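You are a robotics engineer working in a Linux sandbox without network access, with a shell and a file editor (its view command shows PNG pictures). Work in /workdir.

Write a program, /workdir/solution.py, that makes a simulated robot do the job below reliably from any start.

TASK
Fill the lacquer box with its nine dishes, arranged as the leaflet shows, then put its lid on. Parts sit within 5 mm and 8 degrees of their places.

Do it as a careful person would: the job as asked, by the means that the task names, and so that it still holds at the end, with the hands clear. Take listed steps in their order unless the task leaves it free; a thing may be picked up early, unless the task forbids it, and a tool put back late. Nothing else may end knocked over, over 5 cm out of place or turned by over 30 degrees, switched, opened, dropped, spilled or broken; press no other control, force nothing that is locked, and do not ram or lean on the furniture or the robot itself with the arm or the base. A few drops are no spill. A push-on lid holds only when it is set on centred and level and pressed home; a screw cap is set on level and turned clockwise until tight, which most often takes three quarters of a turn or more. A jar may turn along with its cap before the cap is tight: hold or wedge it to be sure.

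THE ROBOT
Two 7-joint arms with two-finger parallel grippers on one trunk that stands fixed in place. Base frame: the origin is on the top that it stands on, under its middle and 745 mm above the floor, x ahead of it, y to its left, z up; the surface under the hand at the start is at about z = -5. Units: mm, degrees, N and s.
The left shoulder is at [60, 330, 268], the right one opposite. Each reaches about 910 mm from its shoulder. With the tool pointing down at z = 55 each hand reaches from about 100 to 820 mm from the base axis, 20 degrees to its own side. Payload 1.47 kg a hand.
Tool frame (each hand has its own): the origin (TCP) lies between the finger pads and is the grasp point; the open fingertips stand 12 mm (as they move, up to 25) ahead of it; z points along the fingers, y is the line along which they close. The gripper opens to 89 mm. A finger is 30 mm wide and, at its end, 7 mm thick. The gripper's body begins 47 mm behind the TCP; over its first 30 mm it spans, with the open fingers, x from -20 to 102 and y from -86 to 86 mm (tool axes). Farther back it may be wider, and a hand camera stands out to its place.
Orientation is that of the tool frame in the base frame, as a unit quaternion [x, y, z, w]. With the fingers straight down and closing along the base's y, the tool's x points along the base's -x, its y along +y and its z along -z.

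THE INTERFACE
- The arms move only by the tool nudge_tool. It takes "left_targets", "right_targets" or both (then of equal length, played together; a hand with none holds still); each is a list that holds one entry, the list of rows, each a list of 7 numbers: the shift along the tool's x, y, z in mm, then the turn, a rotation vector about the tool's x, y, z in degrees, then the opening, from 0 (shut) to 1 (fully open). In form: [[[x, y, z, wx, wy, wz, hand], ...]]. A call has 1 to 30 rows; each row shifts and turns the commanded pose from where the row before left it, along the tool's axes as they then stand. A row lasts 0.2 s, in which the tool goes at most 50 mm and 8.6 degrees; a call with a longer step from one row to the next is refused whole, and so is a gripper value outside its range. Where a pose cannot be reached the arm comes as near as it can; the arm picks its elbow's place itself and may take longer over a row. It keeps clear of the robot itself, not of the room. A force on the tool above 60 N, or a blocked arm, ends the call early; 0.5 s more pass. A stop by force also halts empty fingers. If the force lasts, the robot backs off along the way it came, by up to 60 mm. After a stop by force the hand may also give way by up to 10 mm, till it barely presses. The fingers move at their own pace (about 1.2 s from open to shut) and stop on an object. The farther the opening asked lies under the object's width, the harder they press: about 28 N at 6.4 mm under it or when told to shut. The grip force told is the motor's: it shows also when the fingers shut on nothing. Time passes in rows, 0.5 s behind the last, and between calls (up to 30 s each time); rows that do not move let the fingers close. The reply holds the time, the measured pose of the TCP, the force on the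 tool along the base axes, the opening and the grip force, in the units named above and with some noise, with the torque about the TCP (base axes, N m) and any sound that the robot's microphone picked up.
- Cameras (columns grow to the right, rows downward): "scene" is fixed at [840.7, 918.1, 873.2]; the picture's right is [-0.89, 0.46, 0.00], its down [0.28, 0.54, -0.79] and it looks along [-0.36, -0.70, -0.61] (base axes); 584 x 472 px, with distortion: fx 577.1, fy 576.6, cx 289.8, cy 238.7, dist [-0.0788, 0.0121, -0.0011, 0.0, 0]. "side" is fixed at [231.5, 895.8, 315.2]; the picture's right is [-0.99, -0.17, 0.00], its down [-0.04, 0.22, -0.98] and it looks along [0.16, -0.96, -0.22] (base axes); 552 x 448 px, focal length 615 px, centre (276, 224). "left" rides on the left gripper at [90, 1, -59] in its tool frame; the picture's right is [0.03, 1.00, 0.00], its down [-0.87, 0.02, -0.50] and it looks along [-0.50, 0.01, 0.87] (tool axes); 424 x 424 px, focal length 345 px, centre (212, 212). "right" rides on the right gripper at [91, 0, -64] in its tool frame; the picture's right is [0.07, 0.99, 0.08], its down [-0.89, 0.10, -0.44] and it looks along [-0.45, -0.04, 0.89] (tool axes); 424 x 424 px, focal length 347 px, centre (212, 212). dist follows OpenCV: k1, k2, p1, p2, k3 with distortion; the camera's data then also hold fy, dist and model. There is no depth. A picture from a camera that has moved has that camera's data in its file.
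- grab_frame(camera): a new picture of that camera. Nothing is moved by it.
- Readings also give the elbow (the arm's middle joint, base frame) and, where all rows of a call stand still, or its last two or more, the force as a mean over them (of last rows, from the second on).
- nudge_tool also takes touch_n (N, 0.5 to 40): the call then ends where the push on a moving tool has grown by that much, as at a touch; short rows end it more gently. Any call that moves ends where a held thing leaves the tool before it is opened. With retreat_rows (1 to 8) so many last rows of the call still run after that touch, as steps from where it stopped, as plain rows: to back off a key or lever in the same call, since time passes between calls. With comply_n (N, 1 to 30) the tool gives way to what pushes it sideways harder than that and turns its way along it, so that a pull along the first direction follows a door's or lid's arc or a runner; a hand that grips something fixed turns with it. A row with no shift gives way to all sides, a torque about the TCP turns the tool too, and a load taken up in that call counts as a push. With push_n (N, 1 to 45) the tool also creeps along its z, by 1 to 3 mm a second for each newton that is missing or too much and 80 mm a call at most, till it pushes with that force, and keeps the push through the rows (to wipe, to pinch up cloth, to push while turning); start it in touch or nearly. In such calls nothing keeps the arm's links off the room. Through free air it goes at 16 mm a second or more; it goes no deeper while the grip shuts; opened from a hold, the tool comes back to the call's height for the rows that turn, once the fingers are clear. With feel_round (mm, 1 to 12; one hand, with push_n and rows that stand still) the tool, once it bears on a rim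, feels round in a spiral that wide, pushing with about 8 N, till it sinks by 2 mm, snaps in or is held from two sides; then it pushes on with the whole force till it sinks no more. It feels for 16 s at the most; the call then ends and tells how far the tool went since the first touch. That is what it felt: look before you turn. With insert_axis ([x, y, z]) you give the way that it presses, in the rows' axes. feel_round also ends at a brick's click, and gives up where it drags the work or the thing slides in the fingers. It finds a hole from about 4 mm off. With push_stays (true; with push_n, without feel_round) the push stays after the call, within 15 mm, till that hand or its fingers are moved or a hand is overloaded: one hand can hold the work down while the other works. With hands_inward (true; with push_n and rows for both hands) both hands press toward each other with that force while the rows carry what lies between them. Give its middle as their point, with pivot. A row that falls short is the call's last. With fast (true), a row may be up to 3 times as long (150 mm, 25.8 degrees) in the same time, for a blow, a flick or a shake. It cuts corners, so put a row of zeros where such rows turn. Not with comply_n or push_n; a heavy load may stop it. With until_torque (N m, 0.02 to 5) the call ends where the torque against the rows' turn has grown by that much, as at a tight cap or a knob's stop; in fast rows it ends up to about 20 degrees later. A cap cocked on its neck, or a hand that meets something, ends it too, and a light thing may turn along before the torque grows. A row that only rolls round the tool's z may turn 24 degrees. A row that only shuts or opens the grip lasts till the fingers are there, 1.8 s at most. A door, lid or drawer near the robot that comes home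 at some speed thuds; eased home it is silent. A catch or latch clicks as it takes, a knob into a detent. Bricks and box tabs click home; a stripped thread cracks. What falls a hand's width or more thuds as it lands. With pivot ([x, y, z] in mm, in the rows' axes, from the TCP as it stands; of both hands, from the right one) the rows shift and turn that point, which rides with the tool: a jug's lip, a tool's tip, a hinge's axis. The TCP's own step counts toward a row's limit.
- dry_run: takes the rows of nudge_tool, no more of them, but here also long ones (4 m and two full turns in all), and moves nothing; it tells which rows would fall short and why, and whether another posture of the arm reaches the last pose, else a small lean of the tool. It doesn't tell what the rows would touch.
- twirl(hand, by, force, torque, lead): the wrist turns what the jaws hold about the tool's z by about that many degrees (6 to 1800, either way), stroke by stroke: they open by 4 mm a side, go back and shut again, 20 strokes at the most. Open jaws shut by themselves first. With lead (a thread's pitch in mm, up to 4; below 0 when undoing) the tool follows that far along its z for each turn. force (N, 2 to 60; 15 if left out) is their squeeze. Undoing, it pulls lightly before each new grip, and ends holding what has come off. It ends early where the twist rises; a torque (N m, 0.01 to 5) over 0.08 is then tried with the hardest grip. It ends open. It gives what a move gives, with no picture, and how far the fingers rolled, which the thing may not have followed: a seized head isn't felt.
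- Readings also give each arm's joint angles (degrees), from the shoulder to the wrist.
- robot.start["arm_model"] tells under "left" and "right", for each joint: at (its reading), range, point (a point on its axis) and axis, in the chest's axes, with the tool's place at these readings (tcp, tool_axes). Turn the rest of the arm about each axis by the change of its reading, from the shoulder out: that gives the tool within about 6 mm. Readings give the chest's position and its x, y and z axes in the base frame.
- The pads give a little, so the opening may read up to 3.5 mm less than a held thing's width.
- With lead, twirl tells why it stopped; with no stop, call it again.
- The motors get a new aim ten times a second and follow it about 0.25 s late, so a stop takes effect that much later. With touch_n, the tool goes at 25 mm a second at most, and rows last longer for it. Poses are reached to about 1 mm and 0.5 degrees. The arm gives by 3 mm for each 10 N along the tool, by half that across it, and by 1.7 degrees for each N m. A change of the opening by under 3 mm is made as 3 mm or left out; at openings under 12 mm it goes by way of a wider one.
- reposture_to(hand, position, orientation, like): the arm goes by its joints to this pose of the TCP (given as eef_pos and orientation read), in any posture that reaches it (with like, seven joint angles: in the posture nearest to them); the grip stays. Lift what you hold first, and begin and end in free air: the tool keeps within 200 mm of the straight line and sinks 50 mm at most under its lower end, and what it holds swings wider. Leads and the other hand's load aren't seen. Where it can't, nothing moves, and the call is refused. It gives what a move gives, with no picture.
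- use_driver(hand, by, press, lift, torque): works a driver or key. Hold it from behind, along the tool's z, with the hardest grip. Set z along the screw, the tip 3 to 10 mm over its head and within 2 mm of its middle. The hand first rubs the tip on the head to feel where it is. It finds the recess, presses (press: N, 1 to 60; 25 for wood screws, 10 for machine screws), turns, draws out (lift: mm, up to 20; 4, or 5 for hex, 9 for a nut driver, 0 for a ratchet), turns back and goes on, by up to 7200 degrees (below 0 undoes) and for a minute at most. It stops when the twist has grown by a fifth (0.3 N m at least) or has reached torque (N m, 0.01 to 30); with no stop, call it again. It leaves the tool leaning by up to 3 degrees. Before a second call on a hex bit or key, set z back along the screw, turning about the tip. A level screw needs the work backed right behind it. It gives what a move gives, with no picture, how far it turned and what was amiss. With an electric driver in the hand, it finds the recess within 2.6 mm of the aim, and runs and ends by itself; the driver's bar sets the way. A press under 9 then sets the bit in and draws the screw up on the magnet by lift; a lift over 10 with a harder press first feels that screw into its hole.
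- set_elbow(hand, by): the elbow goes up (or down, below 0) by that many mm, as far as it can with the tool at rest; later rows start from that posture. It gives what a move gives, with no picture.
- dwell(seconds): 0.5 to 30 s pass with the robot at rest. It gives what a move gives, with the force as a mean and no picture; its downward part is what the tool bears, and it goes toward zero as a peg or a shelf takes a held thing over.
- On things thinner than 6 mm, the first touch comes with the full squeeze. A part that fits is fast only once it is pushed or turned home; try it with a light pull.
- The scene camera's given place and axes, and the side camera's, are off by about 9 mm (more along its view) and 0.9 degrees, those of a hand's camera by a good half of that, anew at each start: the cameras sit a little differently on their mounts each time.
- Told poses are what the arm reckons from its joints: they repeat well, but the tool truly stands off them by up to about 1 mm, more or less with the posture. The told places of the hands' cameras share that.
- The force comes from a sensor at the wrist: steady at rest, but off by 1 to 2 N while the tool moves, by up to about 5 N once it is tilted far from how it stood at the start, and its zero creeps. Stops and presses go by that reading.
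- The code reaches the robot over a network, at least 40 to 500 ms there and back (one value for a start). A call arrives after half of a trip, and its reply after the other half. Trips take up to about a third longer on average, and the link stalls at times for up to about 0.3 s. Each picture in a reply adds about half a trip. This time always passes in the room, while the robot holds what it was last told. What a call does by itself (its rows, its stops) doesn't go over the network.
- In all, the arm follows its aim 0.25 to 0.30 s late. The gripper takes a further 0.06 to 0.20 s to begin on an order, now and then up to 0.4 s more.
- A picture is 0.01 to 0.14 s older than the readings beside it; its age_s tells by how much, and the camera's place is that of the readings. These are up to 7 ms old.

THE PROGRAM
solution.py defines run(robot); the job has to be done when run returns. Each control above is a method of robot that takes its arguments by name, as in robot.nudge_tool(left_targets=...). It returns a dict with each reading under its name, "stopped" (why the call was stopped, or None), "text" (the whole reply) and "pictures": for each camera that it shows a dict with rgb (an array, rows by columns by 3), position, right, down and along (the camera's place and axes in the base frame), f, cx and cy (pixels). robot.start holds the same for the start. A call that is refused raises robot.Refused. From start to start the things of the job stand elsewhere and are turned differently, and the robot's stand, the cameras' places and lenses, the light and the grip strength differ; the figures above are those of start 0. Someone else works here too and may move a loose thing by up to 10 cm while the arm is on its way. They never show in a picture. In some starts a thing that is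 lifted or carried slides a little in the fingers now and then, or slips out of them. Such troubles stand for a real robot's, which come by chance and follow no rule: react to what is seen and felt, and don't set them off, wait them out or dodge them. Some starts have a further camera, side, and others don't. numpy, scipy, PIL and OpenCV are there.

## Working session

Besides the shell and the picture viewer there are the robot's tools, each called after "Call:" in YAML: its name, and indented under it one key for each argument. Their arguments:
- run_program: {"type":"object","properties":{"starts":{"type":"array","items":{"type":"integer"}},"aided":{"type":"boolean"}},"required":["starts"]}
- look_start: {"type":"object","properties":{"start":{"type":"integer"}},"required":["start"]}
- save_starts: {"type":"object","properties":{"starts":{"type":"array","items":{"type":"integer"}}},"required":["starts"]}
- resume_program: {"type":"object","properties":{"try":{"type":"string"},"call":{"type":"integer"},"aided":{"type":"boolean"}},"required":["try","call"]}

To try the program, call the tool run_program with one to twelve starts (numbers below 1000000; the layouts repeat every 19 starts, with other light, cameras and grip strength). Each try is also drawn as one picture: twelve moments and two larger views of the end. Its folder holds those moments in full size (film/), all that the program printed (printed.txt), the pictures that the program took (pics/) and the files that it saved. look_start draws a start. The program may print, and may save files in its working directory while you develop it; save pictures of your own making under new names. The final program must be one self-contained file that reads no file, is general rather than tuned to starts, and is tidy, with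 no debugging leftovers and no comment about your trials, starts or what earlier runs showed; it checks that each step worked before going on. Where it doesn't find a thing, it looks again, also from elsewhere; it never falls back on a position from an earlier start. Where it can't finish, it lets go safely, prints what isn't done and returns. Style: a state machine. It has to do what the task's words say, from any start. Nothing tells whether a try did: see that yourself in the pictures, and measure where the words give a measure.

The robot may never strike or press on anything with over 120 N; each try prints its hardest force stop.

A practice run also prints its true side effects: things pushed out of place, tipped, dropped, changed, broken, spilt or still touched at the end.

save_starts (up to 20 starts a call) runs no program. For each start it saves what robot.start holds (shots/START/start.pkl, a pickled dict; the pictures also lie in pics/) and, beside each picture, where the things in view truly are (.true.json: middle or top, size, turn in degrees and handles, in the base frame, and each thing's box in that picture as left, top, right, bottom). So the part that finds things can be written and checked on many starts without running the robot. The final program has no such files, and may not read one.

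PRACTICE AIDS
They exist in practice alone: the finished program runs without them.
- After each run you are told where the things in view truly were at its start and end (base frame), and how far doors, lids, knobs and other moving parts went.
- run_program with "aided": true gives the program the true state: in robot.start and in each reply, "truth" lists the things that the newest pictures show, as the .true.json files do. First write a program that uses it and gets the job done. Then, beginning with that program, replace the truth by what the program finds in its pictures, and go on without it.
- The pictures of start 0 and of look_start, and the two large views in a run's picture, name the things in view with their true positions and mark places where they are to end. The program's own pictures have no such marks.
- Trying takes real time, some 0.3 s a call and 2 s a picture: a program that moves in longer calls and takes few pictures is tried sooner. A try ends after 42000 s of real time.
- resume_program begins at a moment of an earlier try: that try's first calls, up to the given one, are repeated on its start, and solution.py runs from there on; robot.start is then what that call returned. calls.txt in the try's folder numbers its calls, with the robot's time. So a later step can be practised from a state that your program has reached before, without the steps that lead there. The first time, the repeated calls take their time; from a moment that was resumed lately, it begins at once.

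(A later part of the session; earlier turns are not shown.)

```bash
cd /workdir && cat src/20_vision.py
```

```text
# ---------------------------------------------------------------- pictures

class Mount:
    """How a camera truly sits against its told place, and how well that is known."""

    def __init__(self):
        self.error = np.eye(4)
        self.calibrated = False

    @property
    def doubt(self):
        return 2.0 if self.calibrated else 7.0


class View:
    """A picture, its camera, and the parts of the robot that stood in the way."""

    def __init__(self, picture, mount, robot_solids):
        self.rgb = np.asarray(picture["rgb"], np.float32)
        self.mount, self.robot_solids = mount, robot_solids
        axes = [picture["right"], picture["down"], picture["along"]]
        self.told = pose_from(picture["position"], axes)
        self.focal = np.array([picture["f"], picture.get("fy", picture["f"])])
        self.centre = np.array([picture["cx"], picture["cy"]]) - 0.5
        self.distortion = picture.get("dist")

    @property
    def pose(self):
        return self.told @ self.mount.error

    @property
    def eye(self):
        return self.pose[:3, 3]

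    def project(self, points):
        local = transform(np.linalg.inv(self.pose), points)
        flat = local[..., :2] / np.maximum(local[..., 2:], 1.0)
        if self.distortion is not None:
            k1, k2, p1, p2, k3 = self.distortion
            r2 = np.minimum((flat ** 2).sum(-1, keepdims=True), 1.5)
            skew = np.array([p2, p1])
            radial = 1 + r2 * (k1 + r2 * (k2 + r2 * k3)) + 2 * (flat @ skew)[..., None]
            flat = flat * radial + r2 * skew
        return flat * self.focal + self.centre

    def frames(self, pixels, border=3):
        return ((pixels > border) & (pixels < np.array(self.rgb.shape[1::-1]) - 1 - border)).all(-1)

    def sees(self, points, solids=()):
        seen = self.frames(self.project(points))
        for group, margin in ((self.robot_solids, self.mount.doubt), (solids, 0.7)):
            for corners in group:
                if seen.any():
                    seen[seen] = ~hidden_by(corners, points[seen], self.eye, margin)
        return seen

    def open_area(self, solids=()):
        """A mask of the pixels that show neither the robot nor one of the solids."""
        mask = np.ones(self.rgb.shape[:2], np.float32)
        for corners in [*self.robot_solids, *solids]:
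            corners = padded(corners, self.mount.doubt)
            corners = corners[(corners - self.eye) @ self.pose[:3, 2] > 10]
            if len(corners) > 2:
                cv2.fillConvexPoly(mask, cv2.convexHull(self.project(corners).astype(np.int32)), 0)
        return mask

    def colours(self, points):
        return sample(self.rgb, self.project(points)[None])[0]


def sample(image, pixels, method=cv2.INTER_LINEAR, border=cv2.BORDER_REPLICATE):
    pixels = np.clip(pixels, -9, 4000).astype(np.float32)
    return cv2.remap(image, pixels, None, method, borderMode=border)


# ---------------------------------------------------------------- exact poses from edges

class Trace:
    """The edges that one view shows across each visible edge point of a thing."""

    STEP = 0.5

    def __init__(self, view, thing, solids=(), reach=np.zeros(6)):
        self.view = view
        edges = thing.shape.edges
        points = thing.points(edges[:, 0])
        along, face, other_face = (edges[:, i] @ thing.pose[:3, :3].T for i in (1, 2, 3))
        sight = unit(view.eye - points)
        facing = np.stack([(face * sight).sum(1), (other_face * sight).sum(1)])
        upright = np.abs(edges[:, 1, 2]) > 0.5
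        keep = (facing.max(0) > 0.15) & ~(upright & (facing.min(0) > 0)) & view.sees(points, solids)
        for corners in thing.solids():
            keep &= ~hidden_by(corners, points, view.eye, -0.2)
        self.count = int(keep.sum())
        if not self.count:
            return
        self.nominal, points = edges[keep, 0], points[keep]
        self.pixels = view.project(points)
        slopes = np.stack([view.project(points + axis) - self.pixels for axis in np.eye(3)], -1)
        tangents = unit(np.einsum("nij,nj->ni", slopes, along[keep]))
        normals = tangents[:, ::-1] * [1, -1]
        pull = np.einsum("ni,nij->nj", normals, slopes) @ thing.pose[:3, :3]
        off_the_wall = (edges[keep, 2] + edges[keep, 3]) * [1, 1, 0]
        sign = np.where((pull * off_the_wall).sum(1, keepdims=True) < 0, -1, 1)
        self.normals, pull = normals * sign, pull * sign
        lever = (self.nominal - UP * thing.shape.height) * thing.size
        self.jacobian = np.hstack([pull, np.radians(np.cross(lever, pull))])
        outer = (edges[:, 0] * edges[:, 3]).sum(1) > 0
        window = min(np.ceil((np.abs(self.jacobian) @ reach).max()), 80) + 4
        breadth = np.clip(1.7 * view.focal[0] / np.linalg.norm(view.eye - points[0]), 2.5, 5)
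        self.scan(tangents * breadth, window, ((facing.min(0) < 0) & outer)[keep], thing.shape in (DISH, CUP))

    def scan(self, tangents, window, silhouette, black):
        """Find the peaks of the colour gradient along each normal, and how distinct they are."""
        steps = np.arange(-window - 2 * self.STEP, window + 2.5 * self.STEP, self.STEP)
        line = self.pixels[:, None] + self.normals[:, None] * steps[:, None]
        profile = np.mean([sample(self.view.rgb, line + tangents[:, None] * shift, cv2.INTER_CUBIC)
                           for shift in np.linspace(-1, 1, 7)], 0)
        rise = profile[:, 2:] - profile[:, :-2]
        slope = np.sqrt((rise ** 2).mean(2))
        before, here, after = slope[:, :-2], slope[:, 1:-1], slope[:, 2:]
        peak = (here > before) & (here >= after) & (here > 0.4 * maximum_filter1d(here, 9))
        strength = here ** 2 / (here ** 2 + (0.09 * profile[:, 2:-2].mean(2) + 2) ** 2)
        strength[silhouette[:, None] & (rise[:, 1:-1].sum(2) < 0)] *= 0.6
        if black:
            chroma = np.ptp(profile, axis=2)
            fading = (chroma[:, 1:-3] - chroma[:, 3:-1]) / (here + 2)
            strength *= np.clip(1.5 - 2.5 * fading, 0, 1)
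        self.strength = strength * peak * self.view.frames(line[:, 2:-2], 1)
        vertex = (after - before) / np.maximum(4 * here - 2 * before - 2 * after, 1e-6)
        self.offsets = steps[2:-2] + self.STEP * np.clip(vertex, -0.5, 0.5)

    def score(self, steps, spacing):
        """How much edge each of many pose changes meets, forgiving the spacing between them."""
        blur = np.median(np.linalg.norm(self.jacobian * spacing, axis=1)) / self.STEP
        spread = sum(maximum_filter1d(self.strength, 2 * int(extra + share * blur) + 1)
                     for extra, share in ((1, 0.2), (1.5, 0.4), (2, 0.6)))
        last = spread.shape[1] - 1
        index = np.clip(steps @ self.jacobian.T / self.STEP + last / 2 + 0.5, 0, last).astype(int)
        return spread[np.arange(self.count), index].sum(1)

    def match(self, step, tolerance):
        """For each point, the offset and weight of the best edge near where a step puts it."""
        miss = self.offsets - (self.jacobian @ step)[:, None]
        weights = self.strength * np.exp(-0.5 * (miss / tolerance) ** 2)
        best = np.arange(self.count), weights.argmax(1)
        return self.offsets[best], weights[best]


def traces_of(thing, views, solids=(), reach=np.zeros(6)):
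    traces = [Trace(view, thing, solids, reach) for view in views]
    return [trace for trace in traces if trace.count >= 12]


def search_step(traces, reach):
    """The pose change within reach that meets most edges, by a coarse-to-fine beam search."""
    effect = np.sqrt((np.vstack([trace.jacobian for trace in traces]) ** 2).mean(0)) + 1e-6
    pixels = 1.0
    while np.prod(2 * np.round(reach * effect / pixels) + 1) > 6000:
        pixels *= 1.2
    counts = np.round(reach * effect / pixels).astype(int)
    spacing = 2 * reach / (2 * counts + 1)
    steps = np.array(list(itertools.product(*(range(-n, n + 1) for n in counts)))) * spacing
    while True:
        ranking = np.argsort(-sum(trace.score(steps, spacing) for trace in traces))
        coarse = spacing * effect > 1.0
        if not coarse.any():
            return steps[ranking[0]]
        spacing = np.where(coarse, spacing / 2, spacing)
        around = np.array(list(itertools.product(*((-0.5, 0.5) if c else (0,) for c in coarse))))
        steps = (steps[ranking[:80], None] + around * spacing).reshape(-1, 6)


def fit(thing, views, reach, solids=()):
    """A copy of the thing, moved to where its edges lie in the views.

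    reach gives how far it may be off in each shift and turn of its own axes (0: not at all).
    The copy's quality is the share of its visible edges that were found.
    """
    thing, reach = thing.at(thing.pose), np.asarray(reach, float)
    pivot = frame(UP * thing.shape.height * thing.size)
    free = reach > 0
    for searched in (reach, np.minimum(reach, 1.5), 0 * reach):
        traces = traces_of(thing, views, solids, searched)
        if not traces:
            return thing
        step = search_step(traces, searched)
        jacobian = np.vstack([trace.jacobian[:, free] for trace in traces])
        for tolerance in (1.2, 0.9, 0.7, 0.7):
            offsets, weights = np.hstack([trace.match(step, tolerance) for trace in traces])
            normal = jacobian.T * weights @ jacobian + np.diag(4 / reach[free] ** 2)
            step[free] = np.linalg.solve(normal, jacobian.T @ (weights * offsets))
        thing.pose = thing.pose @ pivot @ motion(step) @ np.linalg.inv(pivot)
    thing.quality = float(np.hstack([trace.match(step, 1.2)[1] for trace in traces]).mean())
    return thing


def refit(thing, views, reach, solids=()):
    """Like fit, but the thing stays close to its known pose unless another fits clearly better."""
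    near, far = (fit(thing, views, within, solids) for within in (np.minimum(reach, 1.2), reach))
    return far if far.quality > near.quality + 0.07 else near


def calibrate(box, views):
    """Correct a hand camera's mount, and the box's pose and size; tells whether all views agree."""
    sightings = [(view, fit(box, [view], [32, 32, 35, 1.5, 1.5, 9])) for view in views]
    traces = [Trace(view, seen) for view, seen in sightings if seen.quality > 0.55]
    traces = [trace for trace in traces if trace.count > 100]
    if len(traces) < 5:
        return False
    views = [trace.view for trace in traces]
    mount, origin, size = views[0].mount, box.pose, box.size
    spread = np.array([5, 5, 7, 0.6, 0.6, 0.6, 50, 50, 50, 20, 20])

    def residuals(values, matches):
        mount.error = motion(values[:6])
        box.pose, box.size = origin @ frame(values[6:9], values[9]), size + values[10] / 100
        misses = [np.sqrt(weights) * (((trace.view.project(box.points(trace.nominal)) - trace.pixels)
                                       * trace.normals).sum(1) - offsets)
                  for trace, offsets, weights in matches]
        return np.concatenate([*misses, values / spread])

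    values = np.zeros(len(spread))
    for tolerance in (0.8, 1.2, 0.9):
        matches = [(trace, *trace.match(np.zeros(6), tolerance)) for trace in traces]
        values = least_squares(residuals, values, args=(matches,), loss="soft_l1", f_scale=0.7).x
        residuals(values, matches)
        traces = traces_of(box, views)
    agreeing = [trace for trace in traces if trace.match(np.zeros(6), 1.2)[1].mean() > 0.5]
    mount.calibrated = len(agreeing) >= max(5, len(views) - 1)
    if not mount.calibrated:
        mount.error = np.eye(4)
    return mount.calibrated


def mostly_seen(thing, views, solids):
    corners = thing.points(thing.shape.outline + UP * thing.shape.height)
    return np.any([view.sees(corners, solids) for view in views], 0).mean() > 0.7


# ---------------------------------------------------------------- finding things

class Chart:
    """A grid over a part of the table on which the evidence of several views is added up."""

    def __init__(self, middle, extent, cell, taken=()):
        self.cell = cell
        x, y = (np.arange(at - half, at + half, cell) for at, half in zip(middle, extent))
        self.grid = np.stack(np.meshgrid(x, y, [0.0], indexing="ij"), -1)[:, :, 0]
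        self.free = np.ones(self.grid.shape[:2], bool)
        for corners in taken:
            self.free &= outside(corners, self.grid) > 20

    def warp(self, view, image, mask, z):
        """An image and its mask as they lie on the level plane at height z."""
        pixels = view.project(self.grid + UP * z)
        return sample(image, pixels), sample(mask, pixels, cv2.INTER_NEAREST, cv2.BORDER_CONSTANT)

    def gather(self, layers, offsets):
        """For each cell, the sum of each layer's value at its offset from that cell."""
        total = np.zeros(self.grid.shape[:2], np.float32)
        rows, columns = total.shape
        for layer, (i, j) in zip(layers, np.round(offsets[:, :2] / self.cell).astype(int)):
            if abs(i) < rows and abs(j) < columns:
                total[max(-i, 0):rows - max(i, 0), max(-j, 0):columns - max(j, 0)] += \
                    layer[max(i, 0):rows + min(i, 0), max(j, 0):columns + min(j, 0)]
        return total


def outline_layers(chart, views, solids, levels, bins):
    """Charts of dark-to-bright edges by their direction, and of how well each cell was seen.

    A standing thing's outline is its foot on the side toward the camera and its top elsewhere.
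    """
    edges = np.zeros((bins, *chart.grid.shape[:2]), np.float32)
    cover = np.zeros(chart.grid.shape[:2], np.float32)
    rows, columns = np.indices(cover.shape)
    for view in views:
        mask, sight = view.open_area(solids), view.eye - chart.grid
        pixels = chart.cell * view.focal[0] / (view.eye[2] - levels[0])
        image = np.log(cv2.GaussianBlur(view.rgb[..., 1], (0, 0), 0.35 * pixels) + 40)
        for z, side in zip(levels, (1, -1)):
            flat, seen = chart.warp(view, image, mask, z)
            seen = cv2.erode(seen, None)
            dx, dy = cv2.Scharr(flat, -1, 0, 1) / 16, cv2.Scharr(flat, -1, 1, 0) / 16
            power = dx * dx + dy * dy
            facing = side * (dx * sight[..., 0] + dy * sight[..., 1]) > 0
            index = np.round(np.arctan2(dy, dx) * bins / (2 * np.pi)).astype(int) % bins
            edges[index, rows, columns] += seen * facing * power / (power + 0.06)
            cover += seen / 2
    edges = sum(weight * np.roll(edges, shift, 0)
                for shift, weight in zip(range(-2, 3), (0.4, 0.9, 1, 0.9, 0.4)))
    return [cv2.GaussianBlur(layer, (0, 0), 1.0) for layer in edges], cover


def find_outlines(shape, sizes, views, solids, chart, level, count):
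    """The likeliest places of a shape that stands upright at a level, best first."""
    bins = 48
    levels = level, level + shape.height * np.mean(sizes)
    edges, cover = outline_layers(chart, views, solids, levels, bins)
    loop = Shape((shape.outline + shape.foot) / 2, 0, shape.period, shape.radius / 7).edges
    best = np.zeros((3, *cover.shape), np.float32)
    for size, yaw in itertools.product(sizes, np.arange(0, shape.period, 360 / bins)):
        offsets = transform(frame(yaw=yaw), loop[:, 0] * size)
        index = np.round((bearing(loop[:, 3].T) + yaw) * bins / 360).astype(int) % bins
        score = 1.0
        for side in np.array_split(np.arange(len(loop)), 4):
            met = chart.gather([edges[i] for i in index[side]], offsets[side])
            seen = chart.gather([cover] * len(side), offsets[side])
            score = score * np.sqrt(np.sqrt(met / (seen + 0.3 * len(side))))
        better = chart.free & (score > best[0])
        best[0][better], best[1][better], best[2][better] = score[better], size, yaw
    found = []
    while len(found) < count and best[0].max() > 0.12:
        cell = np.unravel_index(best[0].argmax(), cover.shape)
        score, size, yaw = map(float, best[:, cell[0], cell[1]])
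        found.append(Thing(shape, frame(chart.grid[cell] + UP * level, yaw), size))
        found[-1].quality = score
        best[0][np.linalg.norm(chart.grid - chart.grid[cell], axis=2) < 0.6 * shape.radius] = 0
    return found


def find_leaflet(views, chart, level):
    """The leaflet, by its two rows of four dark drawings on bright paper, and their contrast."""
    columns, rows = np.array([-0.36, -0.12, 0.12, 0.36]), (0.15, 0.45)
    dark = np.array([(u + du, v + dv) for u in columns for v in rows
                     for du, dv in ((-0.06, 0), (0.06, 0), (0, -0.05), (0, 0.05))])
    bright = np.array([(u, v) for u in (-0.48, 0.48) for v in (0.05, 0.25, 0.35, 0.55, 0.7)]
                      + [(u, 0.35) for u in (-0.36, -0.24, -0.12, 0, 0.12, 0.24, 0.36)]
                      + [(u, 0.02) for u in (-0.36, -0.27, 0.03, 0.12, 0.24, 0.36)]
                      + [(u, 0.53) for u in (-0.24, 0, 0.24)]
                      + [(0.06, 0.29), (0.18, 0.29), (0.3, 0.7), (0.4, 0.7), (-0.39, 0.6)])
    images = [cv2.GaussianBlur(view.rgb.min(2), (0, 0), 2.5) for view in views]
    images = [np.minimum(image / np.percentile(view.rgb[..., 1], 90), 1)
              for image, view in zip(images, views)]
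    masks = [view.open_area() for view in views]
    layers = {}

    def layer(height):
        key = round(height / 12)
        if key not in layers:
            pairs = [chart.warp(*seen, level + 12 * key) for seen in zip(views, images, masks)]
            layers[key] = ((sum(flat * mask for flat, mask in pairs) + 0.1)
                           / (sum(mask for _, mask in pairs) + 0.2))
        return layers[key]

    def brightness(model, spots):
        offsets = model.points(*spots.T)
        return chart.gather([layer(z) for z in offsets[:, 2]], offsets) / len(spots)

    best, leaflet = -1.0, None
    for width, yaw in itertools.product(range(370, 480, 15), range(-90, 91, 3)):
        model = Leaflet(frame(yaw=yaw), width)
        score = brightness(model, bright) - brightness(model, dark)
        cell = np.unravel_index(score.argmax(), score.shape)
        if score[cell] > best:
            best, leaflet = score[cell], Leaflet(frame(chart.grid[cell] + UP * level, yaw), width)
    return leaflet, float(best)


def main_colour(colours):
    """The colour of a filling, leaving out the shadows between its pieces and the highlights."""
    ranked = colours[np.argsort(colours.max(1))]
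    return np.median(ranked[int(0.4 * len(ranked)):int(0.9 * len(ranked))], 0)


def tone(colour, ground):
    """Lightness, redness and yellowness of a colour against the ground beside it."""
    red, green, blue = np.log(colour / (ground + 1) + 0.12)
    return np.array([(red + green) / 3, red - green, 0.4 * np.tanh(2 * (green - blue))])


def filling_tone(thing, views, solids):
    """The tone of what a dish holds against the table; None if no view shows both."""
    filling = thing.points(thing.shape.filling)
    around = thing.position * [1, 1, 0] + np.vstack([polygon(r, 24) for r in (60, 85, 110, 150)])
    tones = []
    for view in views:
        inner, outer = view.sees(filling, solids), view.sees(around, [*solids, *thing.solids()])
        if inner.mean() > 0.7 and outer.sum() >= 10:
            table = main_colour(view.colours(around[outer]))
            tones.append(tone(main_colour(view.colours(filling[inner])), table))
    return np.median(tones, 0) if tones else None


def read_ring(leaflet, view):
    """The fillings in the leaflet's drawing from above, clockwise from the top; None if unclear."""
    steps = np.linspace(-0.18, 0.18, 181)
    page = leaflet.points(*np.meshgrid(leaflet.RING[0] + steps, leaflet.RING[1] - steps))
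    seen = view.sees(page.reshape(-1, 3)).reshape(page.shape[:2])
    if seen.mean() < 0.5:
        return None
    image = sample(view.rgb, view.project(page))
    paper = main_colour(image[seen])
    ink = ((image[..., 1] < 0.55 * paper[1]) & seen).astype(np.uint8)
    for contour in cv2.findContours(ink, cv2.RETR_LIST, cv2.CHAIN_APPROX_NONE)[0]:
        hull = cv2.convexHull(contour)
        left, top, width, height = cv2.boundingRect(hull)
        middle, radii = np.array([left + width / 2, top + height / 2]), np.array([width, height]) / 2
        if np.abs(radii - 51).max() > 11 or np.abs(middle - 90).max() > 32:
            continue
        tones = []
        for slot in range(8):
            rays = direction(45.0 * slot - 90 + np.linspace(-11, 11, 7))[:, :2]
            spots = middle + radii * rays * np.linspace(0.42, 0.75, 9)[:, None, None]
            tones.append(tone(main_colour(sample(image, spots).reshape(-1, 3)), paper))
        known = np.array(list(FILLINGS.values()))
        misfit = cdist(tones - np.mean(tones, 0), known - known.mean(0))
        slots, kinds = linear_sum_assignment(misfit ** 2)
        if misfit[slots, kinds].max() < 0.4:
            return tuple(list(FILLINGS)[kind] for kind in kinds)
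    return None
```

```bash
cd /workdir && cat src/30_arm.py
```

```text
# ---------------------------------------------------------------- the arms

FULL_GAP, WRIST = 88.8, (0, 0, -247)
MAST = [prism(polygon(52), 95), block([-95, 70], [-32, 32], [90, 128]),
        np.vstack([block([-25, 15], [-18, 18], [120]), block([-160, -90], [-18, 18], [900])])]


def hand_pose(position, heading):
    """The tool pointing down, with its camera side toward a heading."""
    return frame(position, heading) @ np.diag([1.0, -1.0, -1.0, 1.0])


def viewpoint(target, heading, distance, pitch):
    """The tool pose whose camera looks at a target; a pitch of 28 looks straight down."""
    pose = hand_pose(target, heading) @ motion([0, 0, 0, 0, pitch, 0])
    return pose @ frame(np.array([0.42, 0, -0.91]) * distance - [90, 0, -61])


def fingertip(gap):
    """How far the fingertips stand ahead of the TCP at an opening."""
    gaps, lengths = [0, 22, 40, 56, 71, 80, 89], [24.8, 25.3, 24.4, 22.2, 18.7, 15.8, 12.2]
    return float(np.interp(gap, gaps, lengths))


def hand_balls(gap):
    """The fingers, gripper, camera and wrist as balls (middle and radius) in the tool's axes."""
    tip, inner = fingertip(gap), gap / 2
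    half = [(x, inner + 3.5, tip - 3.5, 3.5) for x in (-12, -6, 0, 6, 12)]
    half += [(x, inner + 6, tip - 15, 7) for x in (-5, 5)]
    half += [(0, inner + 10, tip - 50, 18), (0, inner + 20, -65, 22), (0, 18, -100, 38)]
    middle = [(0, 0, -70, 24), (55, 0, -75, 26), (98, 0, -72, 27)]
    middle += [(0, 0, -155, 50), (0, 0, -205, 50), (0, 0, -255, 55)]
    return np.vstack([half, np.array(half) * [1, -1, 1, 1], middle])


class Space:
    """Convex obstacles that a hand has to keep clear of."""

    def __init__(self, solids):
        self.hulls = [np.unique(ConvexHull(corners).equations.round(4), axis=0) for corners in solids]

    def distances(self, balls, poses):
        """For each obstacle and pose, the distance of the nearest ball."""
        middles = np.array([transform(pose, balls[:, :3]) for pose in poses])
        return np.array([((middles @ hull[:, :3].T + hull[:, 3]).max(2) - balls[:, 3]).min(1)
                         for hull in self.hulls])

    def clearance(self, balls, *poses):
        return self.distances(balls, poses).min()


class Chain:
    """An arm's kinematics."""

    def __init__(self, model, chest):
        self.start = np.array(model["at"])
        self.low, self.high = np.array(model["range"]).T
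        self.pivots = transform(chest, model["point"])
        self.axes = unit(np.array(model["axis"]) @ chest[:3, :3].T)
        self.tool = chest @ pose_from(model["tcp"], model["tool_axes"])
        self.sense = np.sign(self.axes[0, 2])

    def forward(self, joints):
        """The tool's pose and each joint's pivot and axis."""
        pose, pivots, axes = np.eye(4), [], []
        for pivot, axis, change in zip(self.pivots, self.axes, joints - self.start):
            pivots.append(transform(pose, pivot))
            axes.append(pose[:3, :3] @ axis)
            pose[:3, :3] = pose[:3, :3] @ cv2.Rodrigues(axis * np.radians(change))[0]
            pose[:3, 3] = pivots[-1] - pose[:3, :3] @ pivot
        return pose @ self.tool, np.array(pivots), np.array(axes)

    def posture(self, goal):
        """Joint angles for a pose, with the elbow up and clear of the limits; None if too far."""
        swing = bearing(transform(goal, WRIST) - self.pivots[0])
        roll = wrap(self.sense * (swing - yaw_of(goal)))
        joints = np.array([self.sense * swing, 0, 0, 140, 0, 50, roll])
        centring = np.array([0, 0, 1 / 30, 0, 1 / 120, 0, 0]) ** 2
        margins = np.array([25, 25, 25, 14, 25, 25, 25])
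        for _ in range(60):
            tool, pivots, axes = self.forward(joints)
            turn = cv2.Rodrigues(goal[:3, :3] @ tool[:3, :3].T)[0].ravel()
            miss = np.r_[goal[:3, 3] - tool[:3, 3], 200 * turn]
            jacobian = np.radians(np.hstack([np.cross(axes, tool[:3, 3] - pivots), 200 * axes])).T
            excess = joints - np.clip(joints, self.low + margins, self.high - margins)
            barrier = (excess != 0) * (3 / margins) ** 2
            damping = np.diag(centring + barrier + 1e-3 + 1e-4 * (miss @ miss))
            step = np.linalg.solve(jacobian.T @ jacobian + damping,
                                   jacobian.T @ miss - centring * joints - barrier * excess)
            longest = np.abs(step).max()
            if longest < 0.2:
                break
            joints = np.clip(joints + step * min(1, 20 / longest), self.low + 1, self.high - 1)
        return joints if np.linalg.norm(miss) < 2 else None


class Arm:
    """One arm with its gripper and camera."""

    def __init__(self, rig, name):
        start = rig.robot.start
        self.rig, self.name = rig, name
        self.side = 1 if name == "left" else -1
        chest = pose_from(start["chest position"], start["chest axes"])
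        self.chain = Chain(start["arm_model"][name], chest)
        self.base = self.chain.pivots[0] * [1, 1, 0]
        self.mount = Mount()
        self.asked_gap = FULL_GAP
        self.home = self.tool

    def reading(self, what):
        return np.array(self.rig.readings[f"{self.name}_{what}"], float)

    @property
    def tool(self):
        axes = Rotation.from_quat(self.reading("orientation")).as_matrix().T
        return pose_from(self.reading("eef_pos"), axes)

    @property
    def gap(self):
        return float(self.reading("finger_gap"))

    @property
    def parked(self):
        return np.abs(difference(self.tool, self.home)).max() < 5

    def finger_solids(self):
        tip, inner = fingertip(self.gap), self.gap / 2
        pieces = (block([-15.5, 15.5], [inner, inner + 7], [tip - 39, tip]),
                  block([-10, 10], [inner, inner + 13], [tip - 39, tip - 8]),
                  block([-15, 15], [inner - 8, inner + 24], [tip - 60, tip - 36]))
        return [transform(self.tool, piece * [1, side, 1]) for piece in pieces for side in (1, -1)]

    def column_solids(self):
        shoulder = np.vstack([polygon(54) + UP * 170, prism(polygon(100), 350, 215)])
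        return [self.base + prism(polygon(54), 170), self.base + shoulder]

    def link_solids(self, joints=None):
        """The upper arm, forearm, wrist, hand and shoulder, now or at these joint angles."""
        joints = self.reading("joint angles") if joints is None else joints
        tool, pivots, _ = self.chain.forward(joints)
        links = [padded(pivots[pair], 100) for pair in ([1, 2], [3, 4], [5, 6])]
        hand = transform(tool, block([-50, 125], [-86, 86], [-150, 25]))
        return [*links, hand, self.base + prism(polygon(120), 370, 185)]

    def polar(self, pose):
        """A pose as the wrist's swing and radius about the base, and the tool's height, roll and lean."""
        wrist, down = transform(pose, WRIST), -pose[2, :3]
        swing = bearing(wrist - self.base)
        lean = unit(np.cross(down, UP)) * np.degrees(np.arccos(min(down[2], 1)))
        roll = wrap(yaw_of(pose @ motion([0, 0, 0, *-lean])) - swing)
        return np.array([swing, apart(wrist, self.base), pose[2, 3], roll, *lean[:2]])

    def pose_at(self, swing, radius, height, roll, lean_x=0.0, lean_y=0.0):
        pose = hand_pose(UP * height, swing + roll) @ motion([0, 0, 0, lean_x, lean_y, 0])
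        pose[:2, 3] = (self.base + direction(swing) * radius - transform(pose, WRIST))[:2]
        return pose

    def within_span(self, poses):
        """Whether the wrist keeps clear of the shoulder and within the arm's length."""
        x, y, z = np.transpose([transform(pose, WRIST) - self.chain.pivots[1] for pose in poses])
        return np.hypot(x, y).min() > 210 and np.hypot(np.hypot(x, y) - 76, z).max() < 635

    def reaches(self, goal):
        return self.within_span([goal]) and self.chain.posture(goal) is not None

    def rows(self, poses, pace, turn=8.0):
        rows, here = [], self.tool
        for goal in poses:
            step = difference(here, goal)
            count = int(max(np.linalg.norm(step[:3]) / pace, np.linalg.norm(step[3:]) / turn)) + 1
            for remaining in range(count, 0, -1):
                step = difference(here, goal) / remaining
                here = here @ motion(step)
                rows.append([*step.tolist(), float(self.asked_gap / FULL_GAP)])
        return rows

    def send(self, rows, **options):
        """Play rows; tells whether they ran without a stop and without falling short."""
        for first in range(0, len(rows), 30):
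            targets = {f"{self.name}_targets": [rows[first:first + 30]]}
            reply = self.rig.readings = self.rig.robot.nudge_tool(**targets, **options)
            if reply["stopped"] or "out of reach" in reply["text"]:
                return False
        return True

    def move(self, *poses, pace=40.0, **options):
        """Go through the poses in straight lines; tells whether the last one was reached."""
        finished = self.send(self.rows(poses, pace), **options)
        return finished and np.abs(difference(self.tool, poses[-1])).max() < 5

    def can_follow(self, poses):
        rows = self.rows(poses[::-1][::1 + len(poses) // 30][::-1], 1e4, 360)
        return "short" not in self.rig.robot.dry_run(**{f"{self.name}_targets": [rows]})["text"]

    def set_gap(self, gap):
        self.asked_gap = float(np.clip(gap, 0, FULL_GAP))
        self.send([[0, 0, 0, 0, 0, 0, self.asked_gap / FULL_GAP]] * 3)

    def straighten(self, space, balls):
        """Bring a drifted elbow back up: by the joints if the hand has room to sway, else slowly."""
        robot, tool, joints = self.rig.robot, self.tool, self.reading("joint angles")
        wanted = self.chain.posture(tool)
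        if wanted is None or np.abs(wanted - joints).max() < 20:
            return
        sweep = [self.chain.forward(between)[0] for between in np.linspace(joints, wanted, 7)]
        with contextlib.suppress(robot.Refused):
            if np.abs(difference(tool, sweep[3])).max() < space.clearance(balls, *sweep) - 10:
                self.rig.readings = robot.reposture_to(
                    hand=self.name, position=tool[:3, 3].tolist(), like=wanted.tolist(),
                    orientation=self.reading("orientation").tolist())
            else:
                self.rig.readings = robot.set_elbow(hand=self.name, by=200)

    def follow(self, route, space, balls):
        """Go along a route stage by stage, keeping the elbow up; tells whether its end was reached."""
        for stage in np.array_split(np.array(route), 1 + len(route) // 16):
            arrived = self.move(*stage)
            self.straighten(space, balls)
            if not arrived:
                return False
        return True

    def look(self):
        picture = self.rig.robot.grab_frame(camera=self.name)["pictures"][self.name]
        own = self.finger_solids() + self.link_solids()[:1]
        return View(picture, self.mount, own + self.rig.solids(self))


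class Routes:
    """The ways of a hand between two poses that keep clear of obstacles, the simplest first."""

    MARGIN = 14.0

    def __init__(self, arm, start, goal, space, balls):
        self.arm, self.space, self.balls = arm, space, balls
        self.first, self.last = arm.polar(start), arm.polar(goal)
        self.ends = [(pose[:2, 3], space.distances(balls, [pose])) for pose in (start, goal)]

    def leg(self, a, b):
        """The poses that swing round the arm's base from one polar pose to another."""
        swing, radius, height, roll, *lean = b - a
        length = np.linalg.norm([np.radians(swing) * max(a[1], b[1]), radius, height])
        count = int(max(length / 30, np.linalg.norm([swing + roll, *lean]) / 7.5))
        return [self.arm.pose_at(*values) for values in np.linspace(a, b, count + 2)[1:]]

    def clear(self, a, b):
        """Whether a leg keeps the margin, or near an end of the way what room there is."""
        poses, needed = self.leg(a, b), self.MARGIN
        for place, rooms in self.ends:
            gone = np.linalg.norm(np.array(poses)[:, :2, 3] - place, axis=1)
            needed = np.minimum(needed, rooms - 1 + 0.15 * gone)
        return self.arm.within_span(poses) and (self.space.distances(self.balls, poses) > needed).all()

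    def arcs(self):
        """Straight or bulging ways at ever greater heights."""
        low, high = sorted((self.first[2], self.last[2]))
        floors = {max(high + lift, low) for lift in (-400, -150, -50, 0, 15, 30, 50, 80, 140)}
        for floor, bulge in itertools.product(sorted(floors), (0, 60, -60)):
            a, b = self.first.copy(), self.last.copy()
            a[2], b[2] = max(a[2], floor), max(b[2], floor)
            corners = [self.first, a, (a + b) / 2 + [0, bulge, 0, 0, 0, 0], b, self.last]
            if all(self.clear(*pair) for pair in itertools.pairwise(corners)):
                yield corners

    def detours(self):
        """Ways found by growing a tree of clear legs from each end until the two meet."""
        trees, chance = ([[self.first]], [[self.last]]), np.random.default_rng(0)
        spread = np.array([15, 55, 45, 30, 10, 10])
        for side in [0, 1] * 1000:
            branch, others = trees[side][chance.integers(len(trees[side]))], trees[1 - side]
            corner = branch[-1] + (others[0][0] - branch[-1]) * chance.uniform(0, 0.3)
            corner[:4] += chance.normal([0, 0, 15, 0], spread[:4]) * chance.random()
            if abs(corner[3]) < 165 and self.clear(branch[-1], corner):
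                trees[side].append([*branch, corner])
                other = min(others, key=lambda other: np.linalg.norm((other[-1] - corner) / spread))
                if self.clear(corner, other[-1]):
                    yield self.shortened([*branch, corner, *other[::-1]][::1 - 2 * side])

    def shortened(self, corners):
        kept = corners[:1]
        for corner, following in itertools.pairwise(corners[1:]):
            if not self.clear(kept[-1], following):
                kept.append(corner)
        return kept + corners[-1:]

    def __iter__(self):
        for corners in itertools.chain(self.arcs(), self.detours()):
            yield [pose for pair in itertools.pairwise(corners) for pose in self.leg(*pair)]


class Rig:
    """The robot: its two arms and their newest readings."""

    def __init__(self, robot):
        self.robot, self.readings = robot, robot.start
        self.arms = [Arm(self, "left"), Arm(self, "right")]

    def other(self, arm):
        return self.arms[1 - self.arms.index(arm)]

    def fixed_solids(self):
        return MAST + [solid for arm in self.arms for solid in arm.column_solids()]

    def solids(self, arm, parked=False):
        """The parts of the robot in one hand's way, with the other arm as it stands or parked."""
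        other = self.other(arm)
        joints = other.chain.posture(other.home) if parked else None
        return self.fixed_solids() + other.link_solids(joints)
```

```bash
cd /workdir && cat src/40_table.py src/50_plan.py
```

```text
# ---------------------------------------------------------------- what stands where

FOUND, CONFIRMED = 0.52, 0.42
CUP_NAME, LID_NAME = "pine nut cup", "lid"
SHAPES = {LID_NAME: LID, CUP_NAME: CUP, **dict.fromkeys(FILLINGS, DISH)}


class Table:
    """What is known of the leaflet, the box and the parts."""

    def __init__(self, rig):
        self.fixtures = [MAST[0]] + [arm.base + prism(polygon(62, 4), 15) for arm in rig.arms]
        self.leaflet = self.box = None
        self.parts, self.places, self.lost = {}, {}, {}
        self.visited = []

    @property
    def level(self):
        return self.box.position[2] if self.box else -5.0

    def missing(self):
        return [name for name in SHAPES if name not in self.parts]

    def forget(self, part):
        self.parts.pop(part.name, None)
        self.lost[part.name] = part

    def solids(self, without=None):
        things = [self.leaflet, self.box, *self.parts.values()]
        return [solid for thing in things if thing and thing is not without for solid in thing.solids()]

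    def obstacles(self, without=None):
        """All that a hand may meet; while a part is missing it may be anywhere on the table."""
        top = self.level + (KNOB_TOP + 10 if self.missing() else 0)
        surface = block([-600, 1400], [-1400, 1400], [top - 200, top])
        return self.solids(without) + [surface] + ([self.leaflet.wall()] if self.leaflet else [])

    def in_box(self, without=None):
        """The dishes that stand in the box or lie on it."""
        return [part for part in self.parts.values() if part is not without and part.shape is not LID
                and apart(part.position, self.box.position) < (BOX_FOOT + 25) * part.size]

    def arrange(self, ring):
        """Lay out the places in the box, the top of the drawing on the side toward the leaflet."""
        turn = 45 * round((yaw_of(self.leaflet.pose) - yaw_of(self.box.pose)) / 45)
        size = self.box.size
        slot = frame(np.array([RING_RADIUS, 0, BOX_FLOOR]) * size)
        self.places = {ring[i]: frame(yaw=turn - 45 * i) @ slot for i in SLOT_ORDER}
        self.places[CUP_NAME] = frame(UP * BOX_FLOOR * size)
        self.places[LID_NAME] = frame(UP * BOX_FOOT_HEIGHT * size)

    def seated(self, name):
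        if name not in self.parts or name not in self.places:
            return False
        part = self.parts[name]
        error = np.linalg.inv(self.box.pose @ self.places[name]) @ part.pose
        turn = abs(wrap(yaw_of(error), part.shape.period))
        return np.linalg.norm(error[:3, 3]) < 4.2 and max(turn, tilt_of(error)) < 5

    def crowded_side(self, name):
        """1 or -1 if a dish's place has a neighbour only on its +y or its -y side, else 0."""
        to_place = np.linalg.inv(self.places[name])
        offsets = [(to_place @ self.places[other])[:3, 3] for other in FILLINGS
                   if other != name and self.seated(other)]
        return sum(np.sign(offset[1]) for offset in offsets if np.linalg.norm(offset) < 55)

    def move_box(self, seen, held=None):
        change = seen.pose @ np.linalg.inv(self.box.pose)
        for thing in [*self.in_box(held), self.box]:
            thing.pose = change @ thing.pose

    def find_box(self, views):
        """Find the empty box, of unknown size, by its outline and its red floor."""
        def likeness(box):
            floor = box.points(block(range(-60, 61, 15), range(-60, 61, 15), [BOX_FLOOR]))
            red, green, _ = np.vstack([view.colours(floor)[view.sees(floor)] for view in views]).T
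            return box.quality * (red > 1.6 * green + 10).sum() / (len(red) + 1)

        chart = Chart((380, 0), (430, 650), 4, self.fixtures)
        sizes = np.arange(0.92, 1.1, 0.04)
        boxes = find_outlines(BOX, sizes, views, self.leaflet.solids(), chart, self.level, 4)
        self.box = max((box for box in boxes if likeness(box) > 0.08), key=likeness, default=None)

    def follow_box(self, views, held=None):
        """Measure the box again, also if it has been moved; tells whether it was found."""
        def measure(guess, reach):
            change = guess.pose @ np.linalg.inv(self.box.pose)
            dishes = [transform(change, part.solids()[0]) for part in self.in_box(held)]
            return refit(guess, views, reach, dishes + in_the_way)

        in_the_way = self.leaflet.solids() + (held.solids() if held else [])
        tries = [measure(self.box, [7, 7, 0, 0, 0, 4])]
        if tries[0].quality < FOUND:
            chart = Chart(self.box.position, (270, 270), 4, self.fixtures)
            guesses = find_outlines(BOX, [self.box.size], views, in_the_way, chart, self.level, 3)
            tries += [measure(guess, [18, 18, 0, 0, 0, 9]) for guess in guesses]
        best = max(tries, key=lambda box: box.quality)
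        if best.quality < (CONFIRMED if best is tries[0] else FOUND):
            return False
        turned = yaw_of(best.pose) - yaw_of(self.box.pose)
        best.pose = best.pose @ frame(yaw=wrap(turned, 45) - turned)
        if best is not tries[0] and self.in_box(held):
            best = min((best.at(best.pose @ frame(yaw=turn)) for turn in (0, 45, -45)),
                       key=lambda box: self.colour_misfit(box, views, held))
        self.move_box(best, held)
        return True

    def colour_misfit(self, box, views, held):
        """How ill the fillings match if the box and its dishes stand at this pose."""
        change = box.pose @ np.linalg.inv(self.box.pose)
        return sum(self.misfit(part.at(change @ part.pose), views, []) for part in self.in_box(held))

    @staticmethod
    def misfit(part, views, solids):
        seen = filling_tone(part, views, solids) if part.shape is DISH else None
        return 0.3 if seen is None else np.linalg.norm(seen - FILLINGS[part.name])

    def follow_part(self, part, views, reach):
        """Measure a part again near where it should be; tells whether it is there."""
        solids = self.solids(part)
        seen = refit(part, views, reach, solids)
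        if seen.quality < CONFIRMED or self.misfit(seen, views, solids) > 0.55:
            return False
        part.pose = seen.pose
        return True

    def find_parts(self, views):
        """Find missing parts that stand free on the table, and name the dishes by their filling."""
        for shape, cell, slack, count in ((LID, 4, 20, 3), (CUP, 3, 8, 5), (DISH, 3, 8, 16)):
            names = [name for name in self.missing() if SHAPES[name] is shape]
            if not names:
                continue
            solids = self.solids()
            chart = Chart((380, 0), (540, 850), cell, solids + self.fixtures + [self.leaflet.wall()])
            found = []
            for guess in find_outlines(shape, [self.box.size], views, solids, chart, self.level, count):
                thing = fit(guess, views, [slack, slack, 0, 0, 0, 12], solids)
                if thing.quality > FOUND and mostly_seen(thing, views, solids):
                    thing.quality += guess.quality
                    found.append(thing)
            found = [a for a in found if not any(
                b.quality > a.quality and apart(a.position, b.position) < 40 for b in found)]
            misfits = np.zeros((len(found), len(names)))
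            for row, thing in zip(misfits, found if shape is DISH else []):
                thing.tone = filling_tone(thing, views, solids)
                row[:] = 9 if thing.tone is None else cdist([thing.tone], [FILLINGS[name] for name in names])
            costs = 4 * misfits ** 2 - np.array([thing.quality for thing in found])[:, None]
            for i, j in zip(*linear_sum_assignment(costs)):
                if misfits[i, j] < 0.55:
                    self.add(found[i], names[j])

    def compare_dishes(self):
        """Name all the dishes at once, so that a camera's colour cast cancels out."""
        dishes = [self.parts[name] for name in FILLINGS]
        misfits = cdist([dish.tone for dish in dishes], list(FILLINGS.values()))
        for dish, kind in zip(dishes, linear_sum_assignment(misfits ** 2)[1]):
            self.add(dish, list(FILLINGS)[kind])

    def add(self, part, name):
        part.name = name
        self.parts[name] = part
        self.lost.pop(name, None)
        self.visited += part.solids()

    def find_fallen(self, name, views):
        pass

    def free_spots(self, part):
        """Places with room for a part and a hand, within the area that the things show to be table."""
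        solids = self.solids(part) + self.fixtures
        spots = Chart((350, 0), (400, 700), 15).grid.reshape(-1, 3)
        rooms = [outside(corners, spots) - 25 for corners in solids]
        rooms += [outside(corners, spots) - 150 for corners in self.fixtures]
        rooms += [outside(self.leaflet.solids()[0], spots) - 60]
        rooms += [-outside(np.vstack([*solids, *self.visited]), spots)]
        return spots[np.min(rooms, 0) > part.shape.radius * part.size] + UP * self.level

    def way_in(self, part, outline):
        """The shift that leaves an outline most room between the rim and the other dishes."""
        steps = np.arange(-7, 7.1, 0.35)
        shifts = block(steps, steps, [0])
        points = outline + shifts[:, None]
        rooms = [outside(other.solids()[0], points).min(1) for other in self.in_box(part)]
        rooms.append(-outside(self.box.points(polygon(RIM_INNER)), points).max(1))
        merit = np.minimum(np.min(rooms, 0), 3.5) - 0.03 * np.linalg.norm(shifts, axis=1)
        return shifts[merit.argmax()]
# ---------------------------------------------------------------- choosing hand and grip

@dataclass(frozen=True)
class Grip:
    """Where the fingertips meet a part, how wide it is there, and how the tool may be headed."""

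    point: tuple
    width: float
    headings: tuple


GRIPS = {DISH: Grip((0, 0, DISH_HEIGHT - 15), DISH_LENGTH, (90, -90)),
         CUP: Grip((0, 0, CUP_HEIGHT - 12), 2 * CUP_RADIUS, (90,)),
         LID: Grip((0, 0, KNOB_TOP - 19), 2 * KNOB_RADIUS, (90,))}
CORNER_GRIP = Grip((DISH_LENGTH / 2 - 2, 0, DISH_HEIGHT - 16), DISH_WIDTH, (0, 180))


def standoff(grip, space, balls):
    """Where the hand looks before it grips: back along the tool or straight up, as there is room."""
    return max(backed(grip, 70), raised(grip, 70), key=lambda pose: min(space.clearance(balls, pose), 25))


@dataclass
class Transfer:
    """How one hand takes a part to its place in the box, or to a spot on the table on the way."""

    arm: Arm
    turn: float
    hold: np.ndarray
    width: float
    final: bool
    key: tuple
    target: np.ndarray = None


class Planner:
    """Finds a transfer for one part that is in reach and leaves room for the hand."""

    def __init__(self, rig, table, part, failed):
        self.rig, self.table, self.part, self.failed = rig, table, part, failed
        self.spaces = {arm: Space(table.obstacles(part) + rig.solids(arm, parked=True))
                       for arm in rig.arms}
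        self.turns = range(0, 360, part.shape.period)
        self.known = {}

    def strain(self, transfer, pose):
        """How awkward it is to hold the part at a pose; infinite if out of reach or without room."""
        arm, tool = transfer.arm, pose @ transfer.hold
        key = arm.name, *tool.round(2).ravel()
            space, balls = self.spaces[arm], hand_balls(transfer.width + 8)
            poses = tool, standoff(tool, space, balls)
            room = space.clearance(balls[balls[:, 3] > 20], *poses)
            usable = room > 8 and space.clearance(balls, *poses) > -1 and all(map(arm.reaches, poses))
            _, radius, _, roll, _, _ = arm.polar(tool)
            cost = ((radius - 420) / 230) ** 4 + (roll / 165) ** 6 + (max(45 - room, 0) / 25) ** 2
            self.known[key] = cost if usable else np.inf

    def pick_ups(self, grip, leans, final):
        """The ways to take hold of the part with a grip, each with its cost."""
        size, options = self.part.size, []
        for arm, turn, heading, lean in itertools.product(self.rig.arms, self.turns, grip.headings, leans):
            tips = hand_pose(np.multiply(grip.point, size), heading) @ motion([0, 0, 0, 0, lean, 0])
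            width, key = grip.width * size, (arm.name, turn, heading, lean, final)
            transfer = Transfer(arm, turn, backed(tips, fingertip(width)), width, final, key)
            cost = self.strain(transfer, self.part.pose @ frame(yaw=turn))
            if cost < np.inf and key not in self.failed:
                options.append((cost + (lean / 30) ** 2 + 0.25 * arm.parked, transfer))
        return options

    def direct(self):
        """The easiest transfer straight to the part's place."""
        place, grip = self.table.places[self.part.name], GRIPS[self.part.shape]
        if self.part.shape is DISH:
            # Dishes are packed against the rim and their neighbour, the fingers kept off that side.
            side = self.table.crowded_side(self.part.name)
            place = place @ frame([1.0, 0.9 * side, 0])
            grip = replace(grip, point=(0, -3.5 * side, grip.point[2]))
        best, least = None, np.inf
        for (cost, transfer), turn in itertools.product(self.pick_ups(grip, [0], True), self.turns):
            target = place @ frame(yaw=turn)
            cost += self.strain(transfer, self.table.box.pose @ target)
            if cost < least:
                best, least = replace(transfer, target=target), cost
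        return best

    def relay(self):
        """A transfer, leaning if need be, to a free spot from which the part is easy to place."""
        place = (self.table.box.pose @ self.table.places[self.part.name])[:3, 3]
        finisher = min(self.rig.arms, key=lambda arm: abs(apart(arm.base, place) - 440))
        spots = [spot for spot in self.table.free_spots(self.part)
                 if apart(spot, finisher.base) < 600 and apart(spot, self.part.position) > 80]
        spots.sort(key=lambda spot: apart(spot, self.part.position) + 0.3 * apart(spot, place))
        leans = range(-60, 61, 10)
        options = self.pick_ups(GRIPS[self.part.shape], leans, False)
        if self.part.shape is DISH:
            options += [(cost + 2, way) for cost, way in self.pick_ups(CORNER_GRIP, leans, False)]
        for _, transfer in sorted(options, key=lambda option: option[0]):
            start = self.part.pose @ frame(yaw=transfer.turn)
            for spot, twist in itertools.product(spots[:300:3], (0, 30, -30, 60, -60, 100, -100)):
                target = frame(spot, yaw_of(start) + twist)
                if self.strain(transfer, target) < 2:
                    return replace(transfer, target=target)
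        return None
```

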